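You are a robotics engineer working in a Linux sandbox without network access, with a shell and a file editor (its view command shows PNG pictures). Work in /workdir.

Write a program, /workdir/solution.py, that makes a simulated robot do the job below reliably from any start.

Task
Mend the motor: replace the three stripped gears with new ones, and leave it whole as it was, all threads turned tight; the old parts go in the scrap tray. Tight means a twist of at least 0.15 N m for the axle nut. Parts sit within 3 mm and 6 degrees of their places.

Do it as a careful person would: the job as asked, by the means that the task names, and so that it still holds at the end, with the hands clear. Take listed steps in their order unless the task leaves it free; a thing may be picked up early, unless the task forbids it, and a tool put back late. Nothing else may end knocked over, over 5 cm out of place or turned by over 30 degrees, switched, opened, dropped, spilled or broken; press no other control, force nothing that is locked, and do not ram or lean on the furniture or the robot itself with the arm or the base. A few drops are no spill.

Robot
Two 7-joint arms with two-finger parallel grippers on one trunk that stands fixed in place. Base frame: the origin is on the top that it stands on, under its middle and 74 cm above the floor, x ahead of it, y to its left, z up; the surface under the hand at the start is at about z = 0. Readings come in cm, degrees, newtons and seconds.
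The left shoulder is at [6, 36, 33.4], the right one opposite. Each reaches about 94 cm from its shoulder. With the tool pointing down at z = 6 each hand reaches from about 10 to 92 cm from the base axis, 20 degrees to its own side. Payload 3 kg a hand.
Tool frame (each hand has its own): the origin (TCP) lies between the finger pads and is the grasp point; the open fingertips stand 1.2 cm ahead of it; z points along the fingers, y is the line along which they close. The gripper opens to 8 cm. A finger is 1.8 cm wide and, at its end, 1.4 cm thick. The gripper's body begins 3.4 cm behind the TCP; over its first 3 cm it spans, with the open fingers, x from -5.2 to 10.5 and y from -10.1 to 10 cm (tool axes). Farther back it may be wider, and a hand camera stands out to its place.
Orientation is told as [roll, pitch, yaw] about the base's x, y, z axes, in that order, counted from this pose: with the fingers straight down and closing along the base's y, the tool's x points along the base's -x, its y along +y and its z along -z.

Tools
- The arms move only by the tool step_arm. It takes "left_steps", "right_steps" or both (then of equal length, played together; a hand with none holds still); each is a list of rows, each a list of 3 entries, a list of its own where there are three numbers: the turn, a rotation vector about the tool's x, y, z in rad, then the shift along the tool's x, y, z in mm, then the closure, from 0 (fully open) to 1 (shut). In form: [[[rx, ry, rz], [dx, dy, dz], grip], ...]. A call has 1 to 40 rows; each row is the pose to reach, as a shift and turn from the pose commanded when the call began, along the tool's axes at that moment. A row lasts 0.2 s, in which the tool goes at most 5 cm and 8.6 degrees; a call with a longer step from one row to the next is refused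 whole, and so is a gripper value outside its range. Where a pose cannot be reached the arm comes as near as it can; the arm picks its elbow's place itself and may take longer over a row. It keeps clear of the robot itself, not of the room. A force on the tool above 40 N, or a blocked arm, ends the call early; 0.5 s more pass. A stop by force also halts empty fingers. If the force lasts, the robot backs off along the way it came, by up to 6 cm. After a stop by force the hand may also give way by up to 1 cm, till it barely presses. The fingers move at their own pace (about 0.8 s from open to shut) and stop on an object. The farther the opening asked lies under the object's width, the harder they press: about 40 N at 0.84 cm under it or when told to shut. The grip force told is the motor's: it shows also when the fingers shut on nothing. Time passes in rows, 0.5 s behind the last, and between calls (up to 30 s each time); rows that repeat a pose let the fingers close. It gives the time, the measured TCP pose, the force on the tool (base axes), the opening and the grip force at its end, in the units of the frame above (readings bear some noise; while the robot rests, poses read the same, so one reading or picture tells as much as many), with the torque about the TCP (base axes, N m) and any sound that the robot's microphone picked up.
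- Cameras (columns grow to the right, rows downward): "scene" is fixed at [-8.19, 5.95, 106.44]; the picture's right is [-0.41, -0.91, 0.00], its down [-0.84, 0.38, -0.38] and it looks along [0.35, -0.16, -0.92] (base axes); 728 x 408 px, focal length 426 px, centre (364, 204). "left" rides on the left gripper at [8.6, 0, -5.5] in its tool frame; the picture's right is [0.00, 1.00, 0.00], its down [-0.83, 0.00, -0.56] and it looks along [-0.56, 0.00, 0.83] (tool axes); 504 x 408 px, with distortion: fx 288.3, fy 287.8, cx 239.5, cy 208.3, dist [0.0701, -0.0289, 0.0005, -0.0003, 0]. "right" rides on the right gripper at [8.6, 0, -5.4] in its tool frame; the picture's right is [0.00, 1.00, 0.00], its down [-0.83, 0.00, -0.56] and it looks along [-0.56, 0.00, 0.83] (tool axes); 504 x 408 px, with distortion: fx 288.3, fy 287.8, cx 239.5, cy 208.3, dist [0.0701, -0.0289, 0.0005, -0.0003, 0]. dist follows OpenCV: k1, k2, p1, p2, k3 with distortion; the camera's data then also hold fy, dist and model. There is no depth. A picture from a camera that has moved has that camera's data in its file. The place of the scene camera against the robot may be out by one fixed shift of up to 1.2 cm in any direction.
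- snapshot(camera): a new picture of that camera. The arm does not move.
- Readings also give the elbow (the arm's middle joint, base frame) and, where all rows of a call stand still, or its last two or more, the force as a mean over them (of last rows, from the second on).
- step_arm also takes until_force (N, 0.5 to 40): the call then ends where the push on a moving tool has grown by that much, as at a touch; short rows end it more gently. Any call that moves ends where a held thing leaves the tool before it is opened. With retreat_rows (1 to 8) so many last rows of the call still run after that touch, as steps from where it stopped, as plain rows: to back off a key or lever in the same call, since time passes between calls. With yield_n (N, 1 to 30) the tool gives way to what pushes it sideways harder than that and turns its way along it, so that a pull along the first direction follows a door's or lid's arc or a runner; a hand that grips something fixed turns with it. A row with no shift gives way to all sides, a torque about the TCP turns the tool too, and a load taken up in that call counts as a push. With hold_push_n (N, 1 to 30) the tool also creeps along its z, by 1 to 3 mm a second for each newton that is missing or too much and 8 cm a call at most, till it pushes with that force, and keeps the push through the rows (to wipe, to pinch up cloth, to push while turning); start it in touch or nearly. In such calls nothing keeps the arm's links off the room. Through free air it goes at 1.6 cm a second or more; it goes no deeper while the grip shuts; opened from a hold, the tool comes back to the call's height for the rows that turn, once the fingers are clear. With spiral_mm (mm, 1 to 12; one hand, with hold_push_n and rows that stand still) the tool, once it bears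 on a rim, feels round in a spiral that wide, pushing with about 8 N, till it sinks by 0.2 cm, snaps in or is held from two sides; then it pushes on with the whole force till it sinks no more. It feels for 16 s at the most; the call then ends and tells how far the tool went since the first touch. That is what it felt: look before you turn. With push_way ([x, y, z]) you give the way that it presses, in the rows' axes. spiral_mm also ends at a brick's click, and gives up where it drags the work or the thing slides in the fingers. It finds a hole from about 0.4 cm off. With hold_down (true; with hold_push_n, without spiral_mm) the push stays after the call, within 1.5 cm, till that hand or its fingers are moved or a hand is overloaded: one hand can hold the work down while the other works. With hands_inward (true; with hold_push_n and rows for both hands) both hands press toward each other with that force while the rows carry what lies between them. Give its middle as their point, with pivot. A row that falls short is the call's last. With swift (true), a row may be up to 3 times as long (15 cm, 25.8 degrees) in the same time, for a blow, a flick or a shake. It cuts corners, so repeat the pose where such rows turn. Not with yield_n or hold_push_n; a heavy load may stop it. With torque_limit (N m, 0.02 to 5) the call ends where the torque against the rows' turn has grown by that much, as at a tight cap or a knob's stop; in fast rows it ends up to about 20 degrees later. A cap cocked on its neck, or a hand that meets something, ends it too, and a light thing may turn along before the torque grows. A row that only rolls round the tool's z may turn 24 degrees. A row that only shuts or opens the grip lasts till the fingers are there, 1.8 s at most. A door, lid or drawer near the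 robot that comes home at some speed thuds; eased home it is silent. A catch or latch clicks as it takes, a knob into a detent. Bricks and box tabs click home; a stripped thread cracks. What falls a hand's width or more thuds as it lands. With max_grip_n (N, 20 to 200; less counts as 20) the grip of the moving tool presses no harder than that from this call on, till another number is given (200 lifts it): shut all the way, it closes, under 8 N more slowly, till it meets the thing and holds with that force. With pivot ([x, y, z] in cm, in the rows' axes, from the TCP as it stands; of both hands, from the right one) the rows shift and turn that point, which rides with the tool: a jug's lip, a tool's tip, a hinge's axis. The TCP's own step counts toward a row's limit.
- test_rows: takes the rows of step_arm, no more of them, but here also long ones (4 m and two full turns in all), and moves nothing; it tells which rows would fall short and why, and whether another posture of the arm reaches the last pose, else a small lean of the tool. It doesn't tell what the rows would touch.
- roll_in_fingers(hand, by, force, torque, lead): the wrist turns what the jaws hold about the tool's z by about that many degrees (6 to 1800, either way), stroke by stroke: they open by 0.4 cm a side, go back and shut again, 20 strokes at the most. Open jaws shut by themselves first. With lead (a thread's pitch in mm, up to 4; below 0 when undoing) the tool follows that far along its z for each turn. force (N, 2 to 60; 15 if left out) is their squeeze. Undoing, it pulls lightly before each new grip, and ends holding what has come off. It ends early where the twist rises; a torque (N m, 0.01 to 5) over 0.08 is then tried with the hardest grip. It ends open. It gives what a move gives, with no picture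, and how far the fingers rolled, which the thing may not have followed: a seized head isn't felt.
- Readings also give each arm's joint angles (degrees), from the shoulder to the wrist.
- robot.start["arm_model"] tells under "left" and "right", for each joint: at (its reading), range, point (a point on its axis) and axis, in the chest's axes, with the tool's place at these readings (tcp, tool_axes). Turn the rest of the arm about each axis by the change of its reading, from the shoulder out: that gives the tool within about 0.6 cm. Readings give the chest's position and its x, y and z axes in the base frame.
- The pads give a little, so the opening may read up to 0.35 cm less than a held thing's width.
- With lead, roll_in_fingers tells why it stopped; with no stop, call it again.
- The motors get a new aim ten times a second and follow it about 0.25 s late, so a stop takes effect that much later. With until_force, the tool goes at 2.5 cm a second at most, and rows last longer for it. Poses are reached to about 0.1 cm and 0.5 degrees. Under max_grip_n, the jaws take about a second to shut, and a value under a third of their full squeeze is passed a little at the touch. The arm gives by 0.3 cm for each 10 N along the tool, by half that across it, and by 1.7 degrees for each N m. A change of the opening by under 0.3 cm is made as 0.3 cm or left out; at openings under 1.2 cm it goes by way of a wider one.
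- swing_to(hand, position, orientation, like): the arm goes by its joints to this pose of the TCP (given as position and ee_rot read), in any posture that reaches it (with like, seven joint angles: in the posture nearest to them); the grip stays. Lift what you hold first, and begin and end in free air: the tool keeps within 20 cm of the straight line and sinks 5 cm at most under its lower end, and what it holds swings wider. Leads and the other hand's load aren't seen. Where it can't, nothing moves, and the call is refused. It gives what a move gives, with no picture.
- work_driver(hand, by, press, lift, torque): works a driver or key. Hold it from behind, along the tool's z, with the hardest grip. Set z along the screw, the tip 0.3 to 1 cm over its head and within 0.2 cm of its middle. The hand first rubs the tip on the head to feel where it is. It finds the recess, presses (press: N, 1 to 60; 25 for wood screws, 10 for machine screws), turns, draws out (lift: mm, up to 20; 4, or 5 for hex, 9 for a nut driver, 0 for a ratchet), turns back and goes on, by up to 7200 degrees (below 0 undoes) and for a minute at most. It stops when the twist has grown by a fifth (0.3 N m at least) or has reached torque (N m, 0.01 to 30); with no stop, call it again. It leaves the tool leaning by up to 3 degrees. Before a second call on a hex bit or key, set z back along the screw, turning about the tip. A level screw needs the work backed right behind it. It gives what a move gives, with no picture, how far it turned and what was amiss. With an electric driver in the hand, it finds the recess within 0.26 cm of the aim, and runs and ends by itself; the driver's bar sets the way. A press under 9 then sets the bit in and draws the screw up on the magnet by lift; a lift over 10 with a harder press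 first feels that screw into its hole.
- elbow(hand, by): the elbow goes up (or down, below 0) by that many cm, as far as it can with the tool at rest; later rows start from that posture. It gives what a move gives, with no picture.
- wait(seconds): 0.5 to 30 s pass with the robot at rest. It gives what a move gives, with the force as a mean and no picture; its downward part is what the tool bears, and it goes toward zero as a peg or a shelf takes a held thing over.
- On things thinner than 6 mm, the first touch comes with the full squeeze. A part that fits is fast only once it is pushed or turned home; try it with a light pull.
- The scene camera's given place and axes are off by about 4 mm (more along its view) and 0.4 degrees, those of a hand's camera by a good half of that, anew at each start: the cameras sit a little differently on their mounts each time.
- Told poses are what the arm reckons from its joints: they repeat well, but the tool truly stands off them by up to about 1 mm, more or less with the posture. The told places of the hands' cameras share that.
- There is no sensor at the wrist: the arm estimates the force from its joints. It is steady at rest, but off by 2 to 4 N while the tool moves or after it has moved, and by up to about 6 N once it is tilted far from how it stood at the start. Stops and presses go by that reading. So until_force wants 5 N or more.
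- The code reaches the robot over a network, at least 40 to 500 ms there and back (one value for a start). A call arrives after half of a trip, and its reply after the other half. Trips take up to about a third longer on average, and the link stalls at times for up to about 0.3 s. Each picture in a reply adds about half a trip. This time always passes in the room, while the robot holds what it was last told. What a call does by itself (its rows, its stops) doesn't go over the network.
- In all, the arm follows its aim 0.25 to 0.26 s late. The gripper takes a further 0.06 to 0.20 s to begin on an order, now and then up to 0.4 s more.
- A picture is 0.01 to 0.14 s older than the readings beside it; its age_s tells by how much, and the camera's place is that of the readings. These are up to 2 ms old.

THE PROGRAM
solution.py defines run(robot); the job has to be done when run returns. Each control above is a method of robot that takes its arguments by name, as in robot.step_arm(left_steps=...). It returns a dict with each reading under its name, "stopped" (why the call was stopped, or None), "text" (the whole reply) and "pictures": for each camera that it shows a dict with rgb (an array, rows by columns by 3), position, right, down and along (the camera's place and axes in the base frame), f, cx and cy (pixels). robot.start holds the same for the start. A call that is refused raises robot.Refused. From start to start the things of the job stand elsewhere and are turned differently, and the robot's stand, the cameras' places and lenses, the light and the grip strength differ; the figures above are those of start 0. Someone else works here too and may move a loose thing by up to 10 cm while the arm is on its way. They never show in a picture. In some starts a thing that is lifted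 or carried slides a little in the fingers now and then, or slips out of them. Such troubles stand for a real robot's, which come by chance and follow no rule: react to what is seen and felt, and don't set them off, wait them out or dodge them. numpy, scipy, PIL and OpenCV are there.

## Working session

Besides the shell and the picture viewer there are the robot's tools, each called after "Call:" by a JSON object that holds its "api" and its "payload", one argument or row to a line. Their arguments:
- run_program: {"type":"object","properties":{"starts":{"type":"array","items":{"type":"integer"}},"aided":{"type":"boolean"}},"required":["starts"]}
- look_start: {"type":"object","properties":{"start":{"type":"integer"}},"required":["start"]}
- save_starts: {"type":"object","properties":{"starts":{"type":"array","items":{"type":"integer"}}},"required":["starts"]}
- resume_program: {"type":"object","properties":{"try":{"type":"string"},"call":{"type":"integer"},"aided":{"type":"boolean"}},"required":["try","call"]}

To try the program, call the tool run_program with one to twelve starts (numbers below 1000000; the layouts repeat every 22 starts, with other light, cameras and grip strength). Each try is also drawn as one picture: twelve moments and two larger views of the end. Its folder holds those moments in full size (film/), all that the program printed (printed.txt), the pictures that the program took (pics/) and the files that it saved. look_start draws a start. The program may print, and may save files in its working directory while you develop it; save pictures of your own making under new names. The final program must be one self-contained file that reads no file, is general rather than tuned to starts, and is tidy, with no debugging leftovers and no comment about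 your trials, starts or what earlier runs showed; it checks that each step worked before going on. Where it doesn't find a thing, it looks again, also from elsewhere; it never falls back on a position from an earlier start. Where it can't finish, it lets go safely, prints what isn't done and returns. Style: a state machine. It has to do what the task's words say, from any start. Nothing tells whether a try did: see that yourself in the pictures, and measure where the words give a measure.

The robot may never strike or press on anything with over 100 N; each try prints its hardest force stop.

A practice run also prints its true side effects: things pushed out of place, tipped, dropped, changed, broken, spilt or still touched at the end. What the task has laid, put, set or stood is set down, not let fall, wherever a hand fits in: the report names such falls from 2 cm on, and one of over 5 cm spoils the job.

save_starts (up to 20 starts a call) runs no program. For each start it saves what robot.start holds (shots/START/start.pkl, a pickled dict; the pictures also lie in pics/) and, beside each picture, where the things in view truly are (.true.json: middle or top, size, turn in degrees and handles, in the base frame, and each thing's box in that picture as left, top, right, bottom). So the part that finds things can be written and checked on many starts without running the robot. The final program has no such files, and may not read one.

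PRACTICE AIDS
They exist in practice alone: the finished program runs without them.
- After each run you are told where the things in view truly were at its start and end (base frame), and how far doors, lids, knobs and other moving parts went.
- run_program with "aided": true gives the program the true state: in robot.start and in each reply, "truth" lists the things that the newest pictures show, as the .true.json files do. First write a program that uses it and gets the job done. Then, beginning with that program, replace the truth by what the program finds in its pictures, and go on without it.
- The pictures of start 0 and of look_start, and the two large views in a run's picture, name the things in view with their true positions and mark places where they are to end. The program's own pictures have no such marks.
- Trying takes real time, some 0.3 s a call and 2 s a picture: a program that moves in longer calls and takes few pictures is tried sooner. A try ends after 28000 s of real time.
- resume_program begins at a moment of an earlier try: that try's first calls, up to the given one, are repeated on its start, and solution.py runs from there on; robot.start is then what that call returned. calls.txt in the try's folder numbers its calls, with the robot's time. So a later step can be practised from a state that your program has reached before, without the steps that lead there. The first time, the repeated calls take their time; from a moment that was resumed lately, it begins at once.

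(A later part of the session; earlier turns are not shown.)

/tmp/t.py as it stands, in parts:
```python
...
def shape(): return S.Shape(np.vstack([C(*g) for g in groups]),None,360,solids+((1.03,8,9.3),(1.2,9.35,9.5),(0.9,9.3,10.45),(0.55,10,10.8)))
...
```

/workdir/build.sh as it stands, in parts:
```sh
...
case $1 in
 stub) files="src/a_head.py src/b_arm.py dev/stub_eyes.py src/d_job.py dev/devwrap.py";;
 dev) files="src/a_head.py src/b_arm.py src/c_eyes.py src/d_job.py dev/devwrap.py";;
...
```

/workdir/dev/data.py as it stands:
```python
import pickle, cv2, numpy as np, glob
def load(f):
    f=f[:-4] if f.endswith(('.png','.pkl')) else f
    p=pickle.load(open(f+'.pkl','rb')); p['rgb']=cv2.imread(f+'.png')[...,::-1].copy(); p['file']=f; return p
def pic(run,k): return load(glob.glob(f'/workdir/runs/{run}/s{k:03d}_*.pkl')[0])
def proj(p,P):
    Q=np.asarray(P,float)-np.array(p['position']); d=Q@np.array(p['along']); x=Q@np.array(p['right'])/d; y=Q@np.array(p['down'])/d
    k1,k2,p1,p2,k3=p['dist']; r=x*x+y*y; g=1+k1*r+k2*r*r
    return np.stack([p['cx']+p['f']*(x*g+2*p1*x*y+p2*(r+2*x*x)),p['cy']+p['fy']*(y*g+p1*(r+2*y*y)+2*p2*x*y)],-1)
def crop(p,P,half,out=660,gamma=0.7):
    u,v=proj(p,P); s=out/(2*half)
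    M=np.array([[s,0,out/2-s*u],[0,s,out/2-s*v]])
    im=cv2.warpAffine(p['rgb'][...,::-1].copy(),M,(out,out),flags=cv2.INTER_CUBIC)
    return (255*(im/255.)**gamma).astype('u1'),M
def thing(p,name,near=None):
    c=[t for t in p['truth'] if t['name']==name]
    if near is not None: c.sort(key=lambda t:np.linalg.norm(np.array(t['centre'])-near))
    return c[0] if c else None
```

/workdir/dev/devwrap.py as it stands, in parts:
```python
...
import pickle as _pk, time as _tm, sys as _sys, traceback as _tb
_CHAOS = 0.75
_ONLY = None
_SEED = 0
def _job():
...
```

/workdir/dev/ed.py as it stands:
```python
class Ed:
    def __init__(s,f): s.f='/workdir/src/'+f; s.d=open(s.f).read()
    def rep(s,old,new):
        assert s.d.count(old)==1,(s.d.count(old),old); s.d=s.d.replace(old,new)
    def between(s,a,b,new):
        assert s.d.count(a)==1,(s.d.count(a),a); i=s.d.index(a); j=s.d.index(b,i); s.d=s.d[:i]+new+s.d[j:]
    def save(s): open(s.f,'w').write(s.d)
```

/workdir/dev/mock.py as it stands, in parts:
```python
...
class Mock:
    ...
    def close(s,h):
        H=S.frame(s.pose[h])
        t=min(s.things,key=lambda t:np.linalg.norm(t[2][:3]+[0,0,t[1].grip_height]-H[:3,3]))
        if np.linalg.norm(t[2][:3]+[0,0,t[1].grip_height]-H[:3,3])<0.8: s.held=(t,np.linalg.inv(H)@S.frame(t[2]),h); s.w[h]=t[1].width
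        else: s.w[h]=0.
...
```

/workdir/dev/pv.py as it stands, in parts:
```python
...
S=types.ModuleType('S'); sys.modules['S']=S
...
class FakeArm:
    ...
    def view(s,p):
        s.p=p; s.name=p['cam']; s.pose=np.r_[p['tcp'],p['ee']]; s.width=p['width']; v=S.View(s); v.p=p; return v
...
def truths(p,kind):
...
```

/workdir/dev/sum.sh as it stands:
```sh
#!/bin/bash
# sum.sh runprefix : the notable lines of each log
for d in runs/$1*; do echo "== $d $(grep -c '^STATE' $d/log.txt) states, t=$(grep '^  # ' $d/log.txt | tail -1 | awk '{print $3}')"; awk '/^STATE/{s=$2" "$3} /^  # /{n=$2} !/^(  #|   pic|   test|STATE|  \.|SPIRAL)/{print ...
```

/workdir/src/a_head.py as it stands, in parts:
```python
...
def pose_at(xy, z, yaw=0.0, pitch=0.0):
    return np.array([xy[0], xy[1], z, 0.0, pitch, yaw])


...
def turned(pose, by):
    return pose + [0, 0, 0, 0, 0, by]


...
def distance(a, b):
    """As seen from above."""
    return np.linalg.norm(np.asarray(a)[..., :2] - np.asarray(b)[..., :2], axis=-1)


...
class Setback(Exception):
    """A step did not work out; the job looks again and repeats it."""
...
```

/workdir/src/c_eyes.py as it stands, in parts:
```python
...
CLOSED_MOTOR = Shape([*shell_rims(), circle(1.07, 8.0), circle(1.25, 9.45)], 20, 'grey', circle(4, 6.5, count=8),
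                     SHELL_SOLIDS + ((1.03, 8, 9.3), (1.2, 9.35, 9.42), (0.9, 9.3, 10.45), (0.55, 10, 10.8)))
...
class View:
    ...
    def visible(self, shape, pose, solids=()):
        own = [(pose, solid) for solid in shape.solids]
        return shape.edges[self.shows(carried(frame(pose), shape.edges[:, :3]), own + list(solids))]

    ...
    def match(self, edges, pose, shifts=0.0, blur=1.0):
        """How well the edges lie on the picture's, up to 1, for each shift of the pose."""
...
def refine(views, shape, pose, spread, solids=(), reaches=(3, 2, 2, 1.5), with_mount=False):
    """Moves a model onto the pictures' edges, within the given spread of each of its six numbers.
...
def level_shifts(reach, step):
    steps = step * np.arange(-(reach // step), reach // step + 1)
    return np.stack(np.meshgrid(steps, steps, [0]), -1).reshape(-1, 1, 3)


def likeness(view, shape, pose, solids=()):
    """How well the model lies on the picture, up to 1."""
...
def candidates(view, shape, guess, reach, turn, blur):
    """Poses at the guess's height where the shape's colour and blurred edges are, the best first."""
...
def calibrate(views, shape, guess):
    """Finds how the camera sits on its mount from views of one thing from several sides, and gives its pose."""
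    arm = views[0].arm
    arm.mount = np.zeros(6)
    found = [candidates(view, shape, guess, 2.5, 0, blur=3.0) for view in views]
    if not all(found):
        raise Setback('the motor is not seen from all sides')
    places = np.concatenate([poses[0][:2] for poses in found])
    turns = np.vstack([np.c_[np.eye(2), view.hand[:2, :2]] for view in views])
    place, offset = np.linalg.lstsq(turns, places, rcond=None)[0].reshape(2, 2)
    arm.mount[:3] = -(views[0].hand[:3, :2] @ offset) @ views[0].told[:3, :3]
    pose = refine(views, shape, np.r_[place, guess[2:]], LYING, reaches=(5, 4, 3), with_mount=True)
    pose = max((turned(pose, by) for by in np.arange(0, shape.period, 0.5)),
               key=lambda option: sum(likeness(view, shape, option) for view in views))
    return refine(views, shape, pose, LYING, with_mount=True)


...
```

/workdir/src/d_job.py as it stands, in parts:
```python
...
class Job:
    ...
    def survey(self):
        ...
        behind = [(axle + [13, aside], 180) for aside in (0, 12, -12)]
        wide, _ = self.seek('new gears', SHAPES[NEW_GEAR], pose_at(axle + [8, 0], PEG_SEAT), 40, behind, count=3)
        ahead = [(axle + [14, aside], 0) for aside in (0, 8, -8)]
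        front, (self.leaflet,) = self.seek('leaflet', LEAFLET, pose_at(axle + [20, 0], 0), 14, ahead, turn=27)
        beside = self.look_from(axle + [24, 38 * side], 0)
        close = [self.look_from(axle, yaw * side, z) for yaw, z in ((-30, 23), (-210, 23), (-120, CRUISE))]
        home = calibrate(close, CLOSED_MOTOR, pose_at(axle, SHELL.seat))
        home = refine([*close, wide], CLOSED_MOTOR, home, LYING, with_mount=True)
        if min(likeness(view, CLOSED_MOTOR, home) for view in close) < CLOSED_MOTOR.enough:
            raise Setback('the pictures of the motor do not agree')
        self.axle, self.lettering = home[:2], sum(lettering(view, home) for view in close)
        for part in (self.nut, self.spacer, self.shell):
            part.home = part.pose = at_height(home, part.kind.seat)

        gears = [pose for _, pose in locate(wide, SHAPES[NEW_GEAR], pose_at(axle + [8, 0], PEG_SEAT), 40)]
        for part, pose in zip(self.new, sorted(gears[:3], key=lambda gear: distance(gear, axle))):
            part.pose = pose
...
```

```bash
cd /workdir && cat dev/pv.py && cat > dev/t10.py <<'EOF'
import sys,time; sys.path.insert(0,'dev')
from pv import *
import os
rng=np.random.default_rng(0)
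for run in sorted(os.listdir('runs')):
    if run[:3] not in sys.argv[1:]: continue
    a=FakeArm(); close=[a.view(pic(run,k)) for k in (4,5,6)]; wide=a.view(pic(run,1))
    T=truths(close[0].p,S.SHELL)[0]; out=[]
    for k in range(12):
        h=S.calibrate(close,S.CLOSED_MOTOR,S.pose_at(T[:2]+rng.uniform(-1,1,2),5))
        h2=S.refine([*close,wide],S.CLOSED_MOTOR,h,S.LYING,with_mount=True)
        out.append((S.distance(h2,T),min(S.likeness(v,S.CLOSED_MOTOR,h2) for v in close)))
    out=np.array(out); print(run,out[:,0].max().round(2),out[:,1].round(2))
EOF
time python dev/t10.py 025 026
```

```text
"""perception test bench: builds head+arm+eyes into a namespace and wraps saved pictures as Views"""
import sys, types, numpy as np, cv2, glob
sys.path.insert(0,'/workdir/dev')
from data import *; from mont import mont
S=types.ModuleType('S'); sys.modules['S']=S
exec(compile('\n\n'.join(open('/workdir/src/'+f).read() for f in ('a_head.py','b_arm.py','c_eyes.py')),'S','exec'),S.__dict__)
np.set_printoptions(precision=2,suppress=True,linewidth=200)
class FakeArm:
    def __init__(s,mount=None): s.mount=np.zeros(6) if mount is None else np.array(mount,float); s.robot=s; s.camera_place=np.array([-8.6,0,5.45])
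    def snapshot(s,camera): return {'pictures':{camera:s.p}}
    def view(s,p):
        s.p=p; s.name=p['cam']; s.pose=np.r_[p['tcp'],p['ee']]; s.width=p['width']; v=S.View(s); v.p=p; return v
def draw(v,edges,pose,half=None,out=500,centre=None,color=(0,255,255),im=None):
    px,n=v.trace(edges,pose)
    c=px.mean(0) if centre is None else v.pixels(np.array(centre,float)); half=half or 0.65*np.ptp(px,axis=0).max()+4; s=out/(2*half)
    M=np.array([[s,0,out/2-s*c[0]],[0,s,out/2-s*c[1]]])
    if im is None:
        im=cv2.warpAffine(v.p['rgb'][...,::-1].copy(),M,(out,out),flags=cv2.INTER_CUBIC); im=(255*(im/255.)**.7).astype('u1')
    for q,m in zip(px@M[:,:2].T+M[:,2],n):
        t=np.array([m[1],-m[0]])*2.5; cv2.line(im,tuple(((q-t)*16).astype(int)),tuple(((q+t)*16).astype(int)),color,1,cv2.LINE_AA,4)
    return im
NAMES={'axle nut':'axle nut','spacer':'axle spacer','hub shell':'hub shell','retaining plate':'retaining plate','stripped gear':'stripped gear','new gear':'planet gear'}
def truths(p,kind):
    out=[]
    for t in p['truth']:
        if t['name']!=NAMES[kind.name]: continue
        c=np.array(t['centre'],float); yaw=t['yaw']
        if kind is S.PLATE: c[:2]-=0.92*S.heading(yaw-90); yaw-=90
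        out.append(np.array([c[0],c[1],c[2]-kind.height/2,0,t['tilt'],yaw]))
    return out
025_start143 0.01 [0.6 0.6 0.6 0.6 0.6 0.6 0.6 0.6 0.6 0.6 0.6 0.6]
025_start144 0.03 [0.63 0.63 0.63 0.63 0.63 0.63 0.63 0.63 0.63 0.63 0.63 0.63]
025_start145 0.05 [0.61 0.61 0.61 0.61 0.61 0.61 0.61 0.61 0.61 0.61 0.61 0.61]
025_start146 0.11 [0.35 0.61 0.35 0.61 0.61 0.61 0.61 0.61 0.61 0.61 0.61 0.61]
026_start147 0.02 [0.59 0.59 0.59 0.59 0.59 0.59 0.59 0.59 0.59 0.59 0.59 0.59]
026_start148 0.17 [0.59 0.59 0.59 0.59 0.59 0.59 0.59 0.59 0.59 0.59 0.34 0.59]
026_start149 0.17 [0.61 0.61 0.39 0.61 0.61 0.61 0.61 0.4  0.61 0.61 0.61 0.61]
026_start150 0.02 [0.55 0.55 0.55 0.55 0.55 0.55 0.55 0.55 0.55 0.55 0.55 0.55]
real	2m21.072s
user	2m21.088s
sys	0m0.088s
```

```bash
cd /workdir && cat > dev/t11.py <<'EOF'
import sys,time; sys.path.insert(0,'dev')
from pv import *
import os
rng=np.random.default_rng(0)
def calibrate(views, shape, guess):
    arm = views[0].arm
    arm.mount = np.zeros(6)
    found = [S.candidates(view, shape, guess, 2.5, 0, blur=3.0) for view in views]
    places=[]
    for view,poses in zip(views,found):
        pose=poses[0]; edges=view.visible(shape,pose); sh=S.level_shifts(0.5,0.05)
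        sc=view.match(edges[::2],pose,sh,2.0); places.append(pose[:2]+sh[sc.argmax(),0,:2])
    places=np.concatenate(places)
    turns = np.vstack([np.c_[np.eye(2), view.hand[:2, :2]] for view in views])
    place, offset = np.linalg.lstsq(turns, places, rcond=None)[0].reshape(2, 2)
    arm.mount[:3] = -(views[0].hand[:3, :2] @ offset) @ views[0].told[:3, :3]
    pose = S.refine(views, shape, np.r_[place, guess[2:]], S.LYING, reaches=(5, 4, 3), with_mount=True)
    pose = max((S.turned(pose, by) for by in np.arange(0, shape.period, 0.5)),
               key=lambda option: sum(S.likeness(view, shape, option) for view in views))
    return S.refine(views, shape, pose, S.LYING, with_mount=True)
for run in sorted(os.listdir('runs')):
    if run[:3] not in sys.argv[1:]: continue
    a=FakeArm(); close=[a.view(pic(run,k)) for k in (4,5,6)]; wide=a.view(pic(run,1))
    T=truths(close[0].p,S.SHELL)[0]; out=[]
    for k in range(12):
        h=calibrate(close,S.CLOSED_MOTOR,S.pose_at(T[:2]+rng.uniform(-1,1,2),5))
        h2=S.refine([*close,wide],S.CLOSED_MOTOR,h,S.LYING,with_mount=True)
        out.append((S.distance(h2,T),min(S.likeness(v,S.CLOSED_MOTOR,h2) for v in close)))
    out=np.array(out); print(run,out[:,0].max().round(2),out[:,1].round(2),a.mount)
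EOF
(OMP_NUM_THREADS=1 python dev/t11.py 025 026 > /tmp/o1 &  OMP_NUM_THREADS=1 python dev/t11.py 023 024 > /tmp/o2; wait); cat /tmp/o1 /tmp/o2
```

```text
025_start143 0.01 [0.6 0.6 0.6 0.6 0.6 0.6 0.6 0.6 0.6 0.6 0.6 0.6] [-0.09 -0.    0.23 -0.04 -0.21 -0.4 ]
025_start144 0.03 [0.63 0.63 0.63 0.63 0.63 0.63 0.63 0.63 0.63 0.63 0.63 0.63] [ 0.03  0.07  0.12 -0.06  0.22 -0.34]
025_start145 0.04 [0.61 0.61 0.61 0.61 0.61 0.61 0.61 0.61 0.61 0.61 0.61 0.61] [ 0.07  0.16 -0.05  0.12 -0.04  0.17]
025_start146 0.03 [0.61 0.61 0.61 0.61 0.61 0.61 0.61 0.61 0.61 0.61 0.61 0.61] [ 0.06 -0.11 -0.28 -0.04  0.01 -0.01]
026_start147 0.02 [0.59 0.59 0.59 0.59 0.59 0.59 0.59 0.59 0.59 0.59 0.59 0.59] [-0.06 -0.02 -0.1  -0.05  0.    0.12]
026_start148 0.04 [0.59 0.59 0.59 0.59 0.59 0.59 0.59 0.59 0.59 0.59 0.59 0.59] [-0.2  -0.03 -0.13 -0.16  0.14 -0.16]
026_start149 0.07 [0.61 0.61 0.61 0.61 0.61 0.61 0.61 0.6  0.61 0.61 0.61 0.61] [ 0.07  0.17  0.48 -0.07 -0.01  0.03]
026_start150 0.02 [0.55 0.55 0.55 0.55 0.55 0.55 0.55 0.55 0.55 0.55 0.55 0.55] [-0.33 -0.07  0.08  0.05  0.1   0.17]
023_start100 0.05 [0.56 0.56 0.56 0.56 0.56 0.56 0.56 0.56 0.56 0.56 0.56 0.56] [ 0.1   0.18  0.09 -0.16  0.26 -0.06]
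023_start101 0.04 [0.58 0.58 0.58 0.58 0.58 0.58 0.58 0.58 0.58 0.58 0.58 0.58] [-0.22 -0.05  0.47 -0.03 -0.04  0.2 ]
023_start107 0.06 [0.53 0.53 0.53 0.53 0.53 0.53 0.53 0.53 0.53 0.53 0.53 0.53] [ 0.03  0.08  0.28  0.09  0.28 -0.43]
023_start120 0.04 [0.51 0.51 0.51 0.51 0.51 0.51 0.51 0.51 0.51 0.51 0.51 0.51] [-0.13  0.    0.35 -0.29 -0.04 -0.25]
024_start130 0.03 [0.58 0.58 0.58 0.58 0.58 0.58 0.58 0.58 0.58 0.58 0.58 0.58] [-0.04  0.24  0.33  0.02  0.33  0.01]
024_start131 0.04 [0.59 0.59 0.59 0.59 0.59 0.59 0.59 0.59 0.59 0.59 0.59 0.59] [-0.13 -0.25  0.03 -0.03  0.18 -0.01]
024_start132 0.02 [0.58 0.58 0.58 0.58 0.58 0.58 0.58 0.58 0.58 0.58 0.58 0.58] [ 0.13  0.04 -0.02  0.02  0.02 -0.12]
024_start142 0.08 [0.51 0.51 0.51 0.51 0.51 0.51 0.51 0.51 0.51 0.51 0.51 0.51] [-0.23  0.06 -0.04 -0.01  0.06  0.22]
```

```bash
cd /workdir && cat > /tmp/e2.py <<'EOF'
import sys; sys.path.insert(0,'/workdir/dev')
from ed import Ed
c=Ed('c_eyes.py')
c.between("    found = [candidates(view, shape, guess, 2.5, 0, blur=3.0) for view in views]","    turns = np.vstack([np.c_[np.eye(2)",'''    places, shifts = [], level_shifts(0.5, 0.05)
    for view in views:
        found = candidates(view, shape, guess, 2.5, 0, blur=3.0)
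        if not found:
            raise Setback('the motor is not seen from all sides')
        scores = view.match(view.visible(shape, found[0])[::2], found[0], shifts, blur=2.0)
        places += list(found[0][:2] + shifts[scores.argmax(), 0, :2])
''')
c.save()
d=Ed('d_job.py')
d.rep("for view in close) < CLOSED_MOTOR.enough:","for view in close) < 0.4:")
d.save()
EOF
python /tmp/e2.py && python dev/t7.py 026 && sed -i 's/^_SEED = 0/_SEED = 1/; s/^_CHAOS = 0.75/_CHAOS = 0.0/' dev/devwrap.py && ./build.sh dev
```

```text
026_start147 [-0.01 -0.02] [-0.01 -0.02] 0.13 [-0.07 -0.05 -0.1  -0.13  0.05  0.07] [-0.06 -0.02 -0.1  -0.05  0.    0.12] [0.6  0.59 0.61 0.55]
026_start148 [0.01 0.04] [0.01 0.04] 0.07 [-0.14 -0.05 -0.13 -0.21 -0.05  0.02] [-0.2  -0.03 -0.13 -0.16  0.14 -0.16] [0.62 0.6  0.59 0.55]
026_start149 [-0.06  0.03] [-0.06  0.03] -0.06 [ 0.07  0.1   0.47 -0.28 -0.   -0.02] [ 0.07  0.17  0.48 -0.07 -0.01  0.03] [0.64 0.61 0.61 0.59]
026_start150 [ 0.02 -0.01] [ 0.01 -0.02] -0.17 [-0.34 -0.13  0.07 -0.16  0.14  0.13] [-0.33 -0.07  0.08  0.05  0.1   0.17] [0.57 0.58 0.55 0.53]
```

Call:
{"api": "run_program", "payload": {
  "starts": [155,156,157,158,159,160,161,162,163],
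  "aided": true
}}

```text
start 155: the program ran to its end; ended at 874 s after 327 calls; force stops 0; side effects: none; picture: runs/027_start155/film.png
truly, at the start (base frame, cm): planet gear middle [27.3, -22.9, 2.9], turned -106.0 degrees; planet gear middle [25.2, -30.1, 2.9], turned -75.0 degrees; planet gear middle [23.1, -37.3, 2.9], turned -44.0 degrees; hub shell middle [15.0, -8.0, 9.0], turned -90.0 degrees; axle nut middle [15.0, -8.0, 14.9], turned -90.0 degrees; mot scrap top [21.4, 12.5, 0.4], turned -94.0 degrees; hub motor leaflet middle [44.4, -8.1, 13.3], turned -88.0 degrees; gear board middle [25.2, -30.1, 1.5], turned -106.0 degrees; green lead middle [30.3, -57.5, 0.3]; blue lead middle [22.6, -57.6, 0.3]; yellow lead middle [38.2, -57.6, 0.3]; white lead middle [45.9, -56.0, 0.3]; green plug middle [28.3, -67.1, 0.6], turned 0.0 degrees; green plug middle [32.3, -67.1, 0.6], turned 0.0 degrees
truly, at the end (base frame, cm): hub shell middle [15.0, -8.0, 9.0], turned -90.0 degrees; axle spacer middle [15.0, -8.0, 13.6], turned -165.0 degrees; axle nut middle [15.0, -8.0, 14.9], turned -50.0 degrees; stripped gear middle [24.4, 10.1, 1.0], turned -180.0 degrees; stripped gear middle [21.5, 14.8, 1.0], turned -29.0 degrees; stripped gear middle [21.0, 5.9, 1.0], turned -95.0 degrees; mot scrap top [21.4, 12.5, 0.4], turned -94.0 degrees; scrap tray middle [21.4, 12.5, 1.5], turned -94.0 degrees; hub motor core middle [15.0, -8.0, 8.0], turned -90.0 degrees; hub motor leaflet middle [44.4, -8.1, 13.3], turned -88.0 degrees; yellow t-shirt middle [33.1, 44.1, 3.5], its own corners (two of the hem, then the upper outer ends) [[27.1, 41.7, 0.1], [32.2, 46.4, 0.1], [43.9, 43.1, 0.1], [35.5, 40.3, 0.1]], the middle of its top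 edge [34.7, 41.9, 7.6], 17% lying open
fit: it does not go home
SPIRAL spacer [-0.04 -0.06 -0.12 -0.1   0.29  0.  ]
The motor is mended.
real seconds 1439

start 156: the program ran to its end; ended at 488 s after 206 calls; force stops 0; side effects: none; picture: runs/027_start156/film.png
truly, at the start (base frame, cm): planet gear middle [23.8, -20.5, 2.9], turned -95.0 degrees; planet gear middle [23.2, -28.0, 2.9], turned -64.0 degrees; planet gear middle [22.5, -35.5, 2.9], turned -33.0 degrees; hub shell middle [15.0, -8.0, 9.0], turned -90.0 degrees; axle spacer middle [15.0, -8.0, 13.6], turned -90.0 degrees; axle nut middle [15.0, -8.0, 14.9], turned -90.0 degrees; hub motor leaflet middle [44.2, -6.6, 13.3], turned -94.0 degrees; white lead middle [45.9, -56.0, 0.3]; yellow lead middle [38.2, -57.6, 0.3]; green lead middle [30.3, -57.5, 0.3]; white plug middle [43.9, -65.6, 0.6], turned 0.0 degrees; white plug middle [47.9, -65.6, 0.6], turned 0.0 degrees; yellow plug middle [40.1, -67.1, 0.6], turned 0.0 degrees; yellow plug middle [36.1, -67.1, 0.6], turned 0.0 degrees; green plug middle [32.3, -67.1, 0.6], turned 0.0 degrees
truly, at the end (base frame, cm): planet gear middle [23.8, -20.5, 2.9], turned -95.0 degrees; planet gear middle [23.2, -28.0, 2.9], turned -64.0 degrees; planet gear middle [22.5, -35.5, 2.9], turned -33.0 degrees; retaining plate middle [57.7, 39.2, 0.7], turned -25.0 degrees; hub shell middle [48.0, 30.0, 4.0], turned 22.0 degrees; axle spacer middle [62.1, 29.9, 0.7], turned 24.0 degrees; axle nut middle [37.9, 21.9, 0.6], turned -39.0 degrees; stripped gear middle [22.9, 10.7, 1.0], turned -90.0 degrees; stripped gear middle [21.9, 17.3, 1.0], turned -90.0 degrees; stripped gear middle [52.0, 50.0, 0.6], turned -18.0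 degrees; mot scrap top [22.0, 15.1, 0.4], turned -82.0 degrees; yellow t-shirt middle [33.1, 44.1, 3.5], its own corners (two of the hem, then the upper outer ends) [[27.1, 41.7, 0.1], [32.2, 46.4, 0.1], [43.9, 43.1, 0.1], [35.5, 40.3, 0.1]], the middle of its top edge [34.7, 41.9, 7.6], 17% lying open
scrap: no way leads there
scrap: no way leads there
Not done: scrap stripped gear, fit new gear, fit new gear, fit new gear, fit retaining plate, fit hub shell, fit spacer, fit axle nut
real seconds 876

start 157: the program ran to its end; ended at 1266 s after 509 calls; force stops 1, the hardest at 40 N; side effects: none; picture: runs/027_start157/film.png
truly, at the start (base frame, cm): planet gear middle [21.3, -15.4, 2.9], turned -92.0 degrees; planet gear middle [21.0, -22.9, 2.9], turned -61.0 degrees; planet gear middle [20.8, -30.3, 2.9], turned -30.0 degrees; hub shell middle [15.0, 2.0, 9.0], turned -90.0 degrees; axle spacer middle [15.0, 2.0, 13.6], turned -90.0 degrees; axle nut middle [15.0, 2.0, 14.9], turned -90.0 degrees; hub motor leaflet middle [44.1, 2.6, 13.3], turned -75.0 degrees
truly, at the end (base frame, cm): hub shell middle [15.0, 2.0, 9.0], turned -89.0 degrees; stripped gear middle [22.8, 24.6, 1.0], turned -15.0 degrees; stripped gear middle [19.0, 20.7, 1.0], turned -106.0 degrees; stripped gear middle [23.7, 31.1, 1.0], turned -25.0 degrees; mot scrap top [20.0, 27.4, 0.4], turned -97.0 degrees; scrap tray middle [20.0, 27.4, 1.5], turned -97.0 degrees; yellow t-shirt middle [33.1, 54.1, 3.5], its own corners (two of the hem, then the upper outer ends) [[27.1, 51.7, 0.1], [32.2, 56.4, 0.1], [43.9, 53.1, 0.1], [35.6, 50.2, 0.1]], the middle of its top edge [34.7, 51.9, 7.6], 17% lying open; hub motor leaflet middle [44.1, 2.6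, 13.3], turned -75.0 degrees
RECHECK 2
FOUND [18.92 20.76  0.76  0.    0.    0.97]
The motor is mended.
real seconds 1854

start 158: the program ran to its end; ended at 1121 s after 417 calls; force stops 0; side effects: none; picture: runs/027_start158/film.png
truly, at the start (base frame, cm): planet gear middle [23.6, -14.4, 2.9], turned -95.0 degrees; planet gear middle [22.9, -21.8, 2.9], turned -64.0 degrees; planet gear middle [22.2, -29.3, 2.9], turned -33.0 degrees; hub shell middle [15.0, 2.0, 9.0], turned -90.0 degrees; axle nut middle [15.0, 2.0, 14.9], turned -90.0 degrees; mot scrap top [24.6, 22.5, 0.4], turned -101.0 degrees
truly, at the end (base frame, cm): hub shell middle [15.0, 2.0, 9.0], turned -91.0 degrees; axle nut middle [15.0, 2.0, 14.9], turned 132.0 degrees; stripped gear middle [27.4, 19.9, 1.0], turned -16.0 degrees; stripped gear middle [25.0, 24.7, 1.0], turned -30.0 degrees; stripped gear middle [23.6, 16.1, 1.0], turned -93.0 degrees; mot scrap top [24.6, 22.5, 0.4], turned -101.0 degrees; scrap tray middle [24.6, 22.5, 1.5], turned -101.0 degrees; hub motor core middle [15.0, 2.0, 8.0], turned -90.0 degrees; hub motor leaflet middle [44.0, 2.0, 13.3], turned -90.0 degrees; gear board middle [22.9, -21.8, 1.5], turned -95.0 degrees; yellow t-shirt middle [33.1, 54.1, 3.5], its own corners (two of the hem, then the upper outer ends) [[27.1, 51.7, 0.1], [32.2, 56.4, 0.1], [43.9, 53.1, 0.1], [35.6, 50.2, 0.1]], the middle of its top edge [34.7, 51.9, 7.6], 17% lying open
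RECHECK 2
FOUND [27.34 19.85  0.73  0.    0.   11.39]
The motor is mended.
real seconds 1723

start 159: the program ran to its end; ended at 1124 s after 456 calls; force stops 0; side effects: none; picture: runs/027_start159/film.png
truly, at the start (base frame, cm): planet gear middle [27.3, -24.5, 2.9], turned -103.0 degrees; planet gear middle [25.7, -31.8, 2.9], turned -72.0 degrees; planet gear middle [24.0, -39.1, 2.9], turned -41.0 degrees; hub shell middle [15.0, -8.0, 9.0], turned -90.0 degrees; axle spacer middle [15.0, -8.0, 13.6], turned -90.0 degrees; axle nut middle [15.0, -8.0, 14.9], turned -90.0 degrees; white lead middle [45.9, -56.0, 0.3]; yellow lead middle [38.2, -57.6, 0.3]; white plug middle [43.9, -65.6, 0.6], turned 0.0 degrees; white plug middle [47.9, -65.6, 0.6], turned 0.0 degrees; hub motor leaflet middle [45.1, -6.3, 13.3], turned -85.0 degrees; green lead middle [30.3, -57.5, 0.3]; yellow plug middle [40.1, -67.1, 0.6], turned 0.0 degrees; yellow plug middle [36.1, -67.1, 0.6], turned 0.0 degrees; green plug middle [32.3, -67.1, 0.6], turned 0.0 degrees; green plug middle [28.3, -67.1, 0.6], turned 0.0 degrees
truly, at the end (base frame, cm): hub shell middle [15.0, -8.0, 9.0], turned -90.0 degrees; axle spacer middle [15.0, -8.0, 13.6], turned -62.0 degrees; axle nut middle [15.0, -8.0, 14.9], turned -50.0 degrees; stripped gear middle [23.7, 11.0, 1.0], turned -89.0 degrees; stripped gear middle [23.3, 17.6, 1.0], turned -60.0 degrees; stripped gear middle [25.7, 21.9, 1.0], turned 25.0 degrees; mot scrap top [23.1, 17.3, 0.4], turned -88.0 degrees; scrap tray middle [23.1, 17.3, 1.5], turned -88.0 degrees; hub motor leaflet middle [45.1, -6.3, 13.3], turned -85.0 degrees; hub motor core middle [15.0, -8.0, 8.0], turned -90.0 degrees
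RECHECK 1
FOUND [  25.66   21.94    0.43    0.      0.   -161.06]
The motor is mended.
real seconds 1844

start 160: the program ran to its end; ended at 940 s after 346 calls; force stops 0; side effects: none; picture: runs/027_start160/film.png
truly, at the start (base frame, cm): planet gear middle [24.9, -26.1, 2.9], turned -82.0 degrees; planet gear middle [26.0, -33.6, 2.9], turned -51.0 degrees; planet gear middle [27.0, -41.0, 2.9], turned -20.0 degrees; hub shell middle [15.0, -8.0, 9.0], turned -90.0 degrees; axle nut middle [15.0, -8.0, 14.9], turned -90.0 degrees; mot scrap top [20.5, 17.9, 0.4], turned -106.0 degrees; hub motor leaflet middle [44.4, -8.2, 13.3], turned -90.0 degrees; gear board middle [26.0, -33.6, 1.5], turned -82.0 degrees; green lead middle [30.3, -57.5, 0.3]; yellow lead middle [38.2, -57.6, 0.3]; blue lead middle [22.6, -57.6, 0.3]; white lead middle [45.9, -56.0, 0.3]; green plug middle [32.3, -67.1, 0.6], turned 0.0 degrees; green plug middle [28.3, -67.1, 0.6], turned 0.0 degrees
truly, at the end (base frame, cm): hub shell middle [15.0, -8.0, 9.0], turned -90.0 degrees; axle nut middle [15.0, -8.0, 14.9], turned -109.0 degrees; stripped gear middle [18.8, 12.0, 1.0], turned -105.0 degrees; stripped gear middle [20.7, 18.7, 1.0], turned -90.0 degrees; stripped gear middle [24.5, 21.6, 1.0], turned -5.0 degrees; mot scrap top [20.5, 17.9, 0.4], turned -106.0 degrees; scrap tray middle [20.5, 17.9, 1.5], turned -106.0 degrees; yellow t-shirt middle [33.1, 44.1, 3.5], its own corners (two of the hem, then the upper outer ends) [[27.1, 41.7, 0.1], [32.2, 46.4, 0.1], [43.9, 43.1, 0.1], [35.5, 40.3, 0.1]], the middle of its top edge [34.7, 41.9, 7.6], 17% lying open; hub motor leaflet middle [44.4, -8.2, 13.3], turned -90.0 degrees; hub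 motor core middle [15.0, -8.0, 8.0], turned -90.0 degrees
RECHECK 1
FOUND [ 24.41  21.6    0.54   0.     0.   -71.84]
The motor is mended.
real seconds 1530

start 161: the program ran to its end; ended at 945 s after 321 calls; force stops 0; side effects: none; picture: runs/027_start161/film.png
truly, at the start (base frame, cm): planet gear middle [25.7, -30.2, 2.9], turned -69.0 degrees; planet gear middle [24.4, -37.6, 2.9], turned -38.0 degrees; hub shell middle [15.0, -8.0, 9.0], turned -90.0 degrees; axle spacer middle [15.0, -8.0, 13.6], turned -90.0 degrees; axle nut middle [15.0, -8.0, 14.9], turned -90.0 degrees; mot scrap top [18.2, 17.6, 0.4], turned -115.0 degrees; hub motor leaflet middle [43.8, -6.0, 13.3], turned -91.0 degrees; white lead middle [45.9, -56.0, 0.3]; yellow lead middle [38.2, -57.6, 0.3]; green lead middle [30.3, -57.5, 0.3]; gear board middle [25.7, -30.2, 1.5], turned -100.0 degrees; white plug middle [43.9, -65.6, 0.6], turned 0.0 degrees; blue lead middle [22.6, -57.6, 0.3]; white plug middle [47.9, -65.6, 0.6], turned 0.0 degrees; yellow plug middle [40.1, -67.1, 0.6], turned 0.0 degrees; yellow plug middle [36.1, -67.1, 0.6], turned 0.0 degrees
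truly, at the end (base frame, cm): hub shell middle [15.0, -8.0, 9.0], turned -90.0 degrees; axle spacer middle [15.0, -8.0, 13.6], turned -27.0 degrees; axle nut middle [15.0, -8.0, 14.9], turned -110.0 degrees; stripped gear middle [20.1, 14.1, 1.0], turned -30.0 degrees; stripped gear middle [15.5, 11.5, 1.0], turned -120.0 degrees; stripped gear middle [18.7, 19.8, 1.0], turned -35.0 degrees; mot scrap top [18.2, 17.6, 0.4], turned -115.0 degrees; scrap tray middle [18.2, 17.6, 1.5], turned -115.0 degrees; hub motor core middle [15.0, -8.0, 8.0], turned -90.0 degrees; yellow t-shirt middle [33.1, 44.1, 3.5], its own corners (two of the hem, then the upper outer ends) [[27.1, 41.7, 0.1], [32.2, 46.4, 0.1], [43.9, 43.1, 0.1], [35.5, 40.3, 0.1]], the middle of its top edge [34.7, 41.9, 7.6], 17% lying open; hub motor leaflet middle [43.8, -6.0, 13.3], turned -91.0 degrees
RECHECK 1
FOUND [ 18.57  19.87   0.67   0.     0.   165.24]
The motor is mended.
real seconds 1464

start 162: the program ran to its end; ended at 750 s after 1109 calls; force stops 0; side effects: none; picture: runs/027_start162/film.png
truly, at the start (base frame, cm): planet gear middle [22.4, -14.7, 2.9], turned -88.0 degrees; planet gear middle [22.7, -22.2, 2.9], turned -57.0 degrees; planet gear middle [23.0, -29.7, 2.9], turned -26.0 degrees; hub shell middle [15.0, 2.0, 9.0], turned -90.0 degrees; axle nut middle [15.0, 2.0, 14.9], turned -90.0 degrees; mot scrap top [24.4, 27.1, 0.4], turned -101.0 degrees; hub motor leaflet middle [45.4, 4.9, 13.3], turned -91.0 degrees
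truly, at the end (base frame, cm): planet gear middle [22.4, -14.7, 2.9], turned -88.0 degrees; planet gear middle [22.7, -22.2, 2.9], turned -57.0 degrees; planet gear middle [23.0, -29.7, 2.9], turned -26.0 degrees; retaining plate middle [51.3, 62.3, 0.7], turned -117.0 degrees; hub shell middle [48.2, 40.0, 4.0], turned 35.0 degrees; axle spacer middle [55.9, 52.0, 0.7], turned 3.0 degrees; axle nut middle [60.0, 46.1, 0.6], turned -139.0 degrees; stripped gear middle [27.9, 28.7, 1.0], turned -15.0 degrees; stripped gear middle [23.7, 22.9, 1.0], turned -75.0 degrees; stripped gear middle [64.1, 54.1, 0.6], turned 27.0 degrees; mot scrap top [24.4, 27.1, 0.4], turned -101.0 degrees; yellow t-shirt middle [33.1, 54.1, 3.5], its own corners (two of the hem, then the upper outer ends) [[27.1, 51.7, 0.1], [32.2, 56.4, 0.1], [43.9, 53.1, 0.1], [35.5, 50.3, 0.1]], the middle of its top edge [34.7, 51.9, 7.6], 17% lying open
scrap: no way leads there
scrap: no way leads there
Not done: scrap stripped gear, fit new gear, fit new gear, fit new gear, fit retaining plate, fit hub shell, fit spacer, fit axle nut
real seconds 1675

start 163: the program ran to its end; ended at 923 s after 324 calls; force stops 0; side effects: none; picture: runs/027_start163/film.png
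truly, at the start (base frame, cm): planet gear middle [22.9, -20.7, 2.9], turned -93.0 degrees; planet gear middle [22.5, -28.2, 2.9], turned -62.0 degrees; planet gear middle [22.1, -35.7, 2.9], turned -31.0 degrees; hub shell middle [15.0, -8.0, 9.0], turned -90.0 degrees; axle spacer middle [15.0, -8.0, 13.6], turned -90.0 degrees; axle nut middle [15.0, -8.0, 14.9], turned -90.0 degrees; hub motor leaflet middle [43.0, -7.0, 13.3], turned -88.0 degrees; green lead middle [30.3, -57.5, 0.3]; yellow lead middle [38.2, -57.6, 0.3]; blue lead middle [22.6, -57.6, 0.3]; white lead middle [45.9, -56.0, 0.3]; gear board middle [22.5, -28.2, 1.5], turned -93.0 degrees
truly, at the end (base frame, cm): hub shell middle [15.0, -8.0, 9.0], turned -90.0 degrees; axle nut middle [15.0, -8.0, 14.9], turned -51.0 degrees; stripped gear middle [21.4, 9.0, 1.0], turned -105.0 degrees; stripped gear middle [22.4, 15.7, 1.0], turned -75.0 degrees; stripped gear middle [25.6, 19.5, 1.0], turned 11.0 degrees; mot scrap top [22.4, 16.1, 0.4], turned -98.0 degrees; scrap tray middle [22.4, 16.1, 1.5], turned -98.0 degrees; hub motor leaflet middle [43.0, -7.0, 13.3], turned -88.0 degrees; yellow t-shirt middle [33.1, 44.1, 3.5], its own corners (two of the hem, then the upper outer ends) [[27.1, 41.7, 0.1], [32.2, 46.4, 0.1], [43.9, 43.1, 0.1], [35.5, 40.3, 0.1]], the middle of its top edge [34.7, 41.9, 7.6], 17% lying open; hub motor core middle [15.0, -8.0, 8.0], turned -90.0 degrees
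RECHECK 1
FOUND [  25.59   19.51    0.57    0.      0.   -149.4 ]
The motor is mended.
real seconds 1466
```

```bash
cd /workdir && dev/sum.sh 027 150 | uniq -f3 -c | cut -c1-170
```

```text
      1 == runs/027_start155 116 states, t=874.4
      1   [286 fit spacer] fit: it does not go home
      1   [327 finish ] The motor is mended.
      1   [327 finish ] real seconds 1439
      1 == runs/027_start156 98 states, t=488.1
     15   [151 scrap stripped] scrap: no way leads there
      1   [206 withdraw stripped] Not done: scrap stripped gear, fit new gear, fit new gear, fit new gear, fit retaining plate, fit hub shell, fit spacer, fit
      1   [206 withdraw stripped] real seconds 876
      1 == runs/027_start157 157 states, t=1265.4
      1   [220 fit new] fit: the part has left the fingers
      1   [299 search new] FOUND [ 20.72 -25.52   2.06  -4.96  -3.2  127.86]
      1   [311 set_aside new] set_aside: stopped in row 15 (left hand): the arm was blocked (hand on something outside); the commanded pose is now the measure
      4   [316 set_aside new] set_aside: stopped in row 3 (left hand): the arm was blocked (hand on something outside); the commanded pose is now the measured
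      1   [395 lift hub] lift: the part has left the fingers
      1   [405 search hub] FOUND [37.2  34.6   0.    0.    0.   81.19]
      1   [423 fit hub] TWIST hub shell 1 [-0.01  0.    0.49 -0.12  0.2  -0.14]
      1   [474 finish ] RECHECK 2
      1   [483 search stripped] FOUND [18.92 20.76  0.76  0.    0.    0.97]
      1   [509 finish ] The motor is mended.
      1   [509 finish ] real seconds 1854
      1 == runs/027_start158 141 states, t=1120.5
      2   [18 survey axle] survey: no way leads there
      1   [307 check_seat hub] check_seat: it does not sit in its place
      1   [347 fit spacer] fit: it does not go home
      1   [388 finish ] RECHECK 2
      1   [397 search stripped] FOUND [27.34 19.85  0.73  0.    0.   11.39]
      1   [417 finish ] The motor is mended.
      1   [417 finish ] real seconds 1723
      1 == runs/027_start159 146 states, t=1124.0
      1   [227 grasp retaining] grasp: the part has left the fingers
      1   [238 search retaining] FOUND [  57.56   52.94    0.08    0.      0.   -137.16]
      1   [257 fit retaining] TWIST retaining plate 2 [-0.03 -0.03  0.71  0.2  -0.17  0.37]
      1   [259 fit retaining] TWIST retaining plate -2 [ 0.02 -0.04  0.68  0.1  -0.17  1.97]
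      1   [261 fit retaining] TWIST retaining plate 4 [ 0.02 -0.03  0.78  0.2   0.23 -1.63]
      1   [263 fit retaining] TWIST retaining plate -4 [ 0.03 -0.02  0.82 -0.1  -0.17  4.07]
      1   [265 fit retaining] fit: it does not go home
      1   [301 fit hub] TWIST hub shell 1 [-0.   -0.03  3.67 -0.29  0.02 -0.04]
      1   [303 fit hub] TWIST hub shell -1 [-0.05 -0.03  3.64  0.31  0.32  0.76]
      1   [305 fit hub] TWIST hub shell 2 [-0.03 -0.01  3.4  -0.09 -0.18 -0.74]
      1   [307 fit hub] TWIST hub shell -2 [-0.    0.01  3.4  -0.09 -0.08  1.86]
      1   [309 fit hub] fit: it does not go home
      1   [319 fit hub] TWIST hub shell 1 [-0.04 -0.01  2.09  0.01 -0.32 -0.24]
      1   [321 fit hub] TWIST hub shell -1 [-0.04  0.01  2.02  0.01  0.08  1.06]
      1   [323 fit hub] TWIST hub shell 2 [-0.04  0.04  1.55  0.01  0.18 -0.84]
      1   [325 fit hub] TWIST hub shell -2 [-0.04  0.03  1.54  0.11 -0.02  1.66]
      1   [327 fit hub] fit: it does not go home
      2   [348 check_seat hub] check_seat: it does not sit in its place
      1   [445 finish ] RECHECK 1
      1   [454 search stripped] FOUND [  25.66   21.94    0.43    0.      0.   -161.06]
      1   [456 finish ] The motor is mended.
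      1   [456 finish ] real seconds 1844
      1 == runs/027_start160 125 states, t=939.5
      1   [270 check_seat hub] check_seat: it does not sit in its place
      1   [335 finish ] RECHECK 1
      1   [344 search stripped] FOUND [ 24.41  21.6    0.54   0.     0.   -71.84]
      1   [346 finish ] The motor is mended.
      1   [346 finish ] real seconds 1530
      1 == runs/027_start161 117 states, t=944.8
      1   [310 finish ] RECHECK 1
      1   [319 search stripped] FOUND [ 18.57  19.87   0.67   0.     0.   165.24]
      1   [321 finish ] The motor is mended.
      1   [321 finish ] real seconds 1464
      1 == runs/027_start162 98 states, t=750.2
     15   [154 scrap stripped] scrap: no way leads there
      1   [1109 withdraw stripped] Not done: scrap stripped gear, fit new gear, fit new gear, fit new gear, fit retaining plate, fit hub shell, fit spacer, fi
      1   [1109 withdraw stripped] real seconds 1675
      1 == runs/027_start163 117 states, t=922.5
      1   [313 finish ] RECHECK 1
      1   [322 search stripped] FOUND [  25.59   19.51    0.57    0.      0.   -149.4 ]
      1   [324 finish ] The motor is mended.
      1   [324 finish ] real seconds 1466
```

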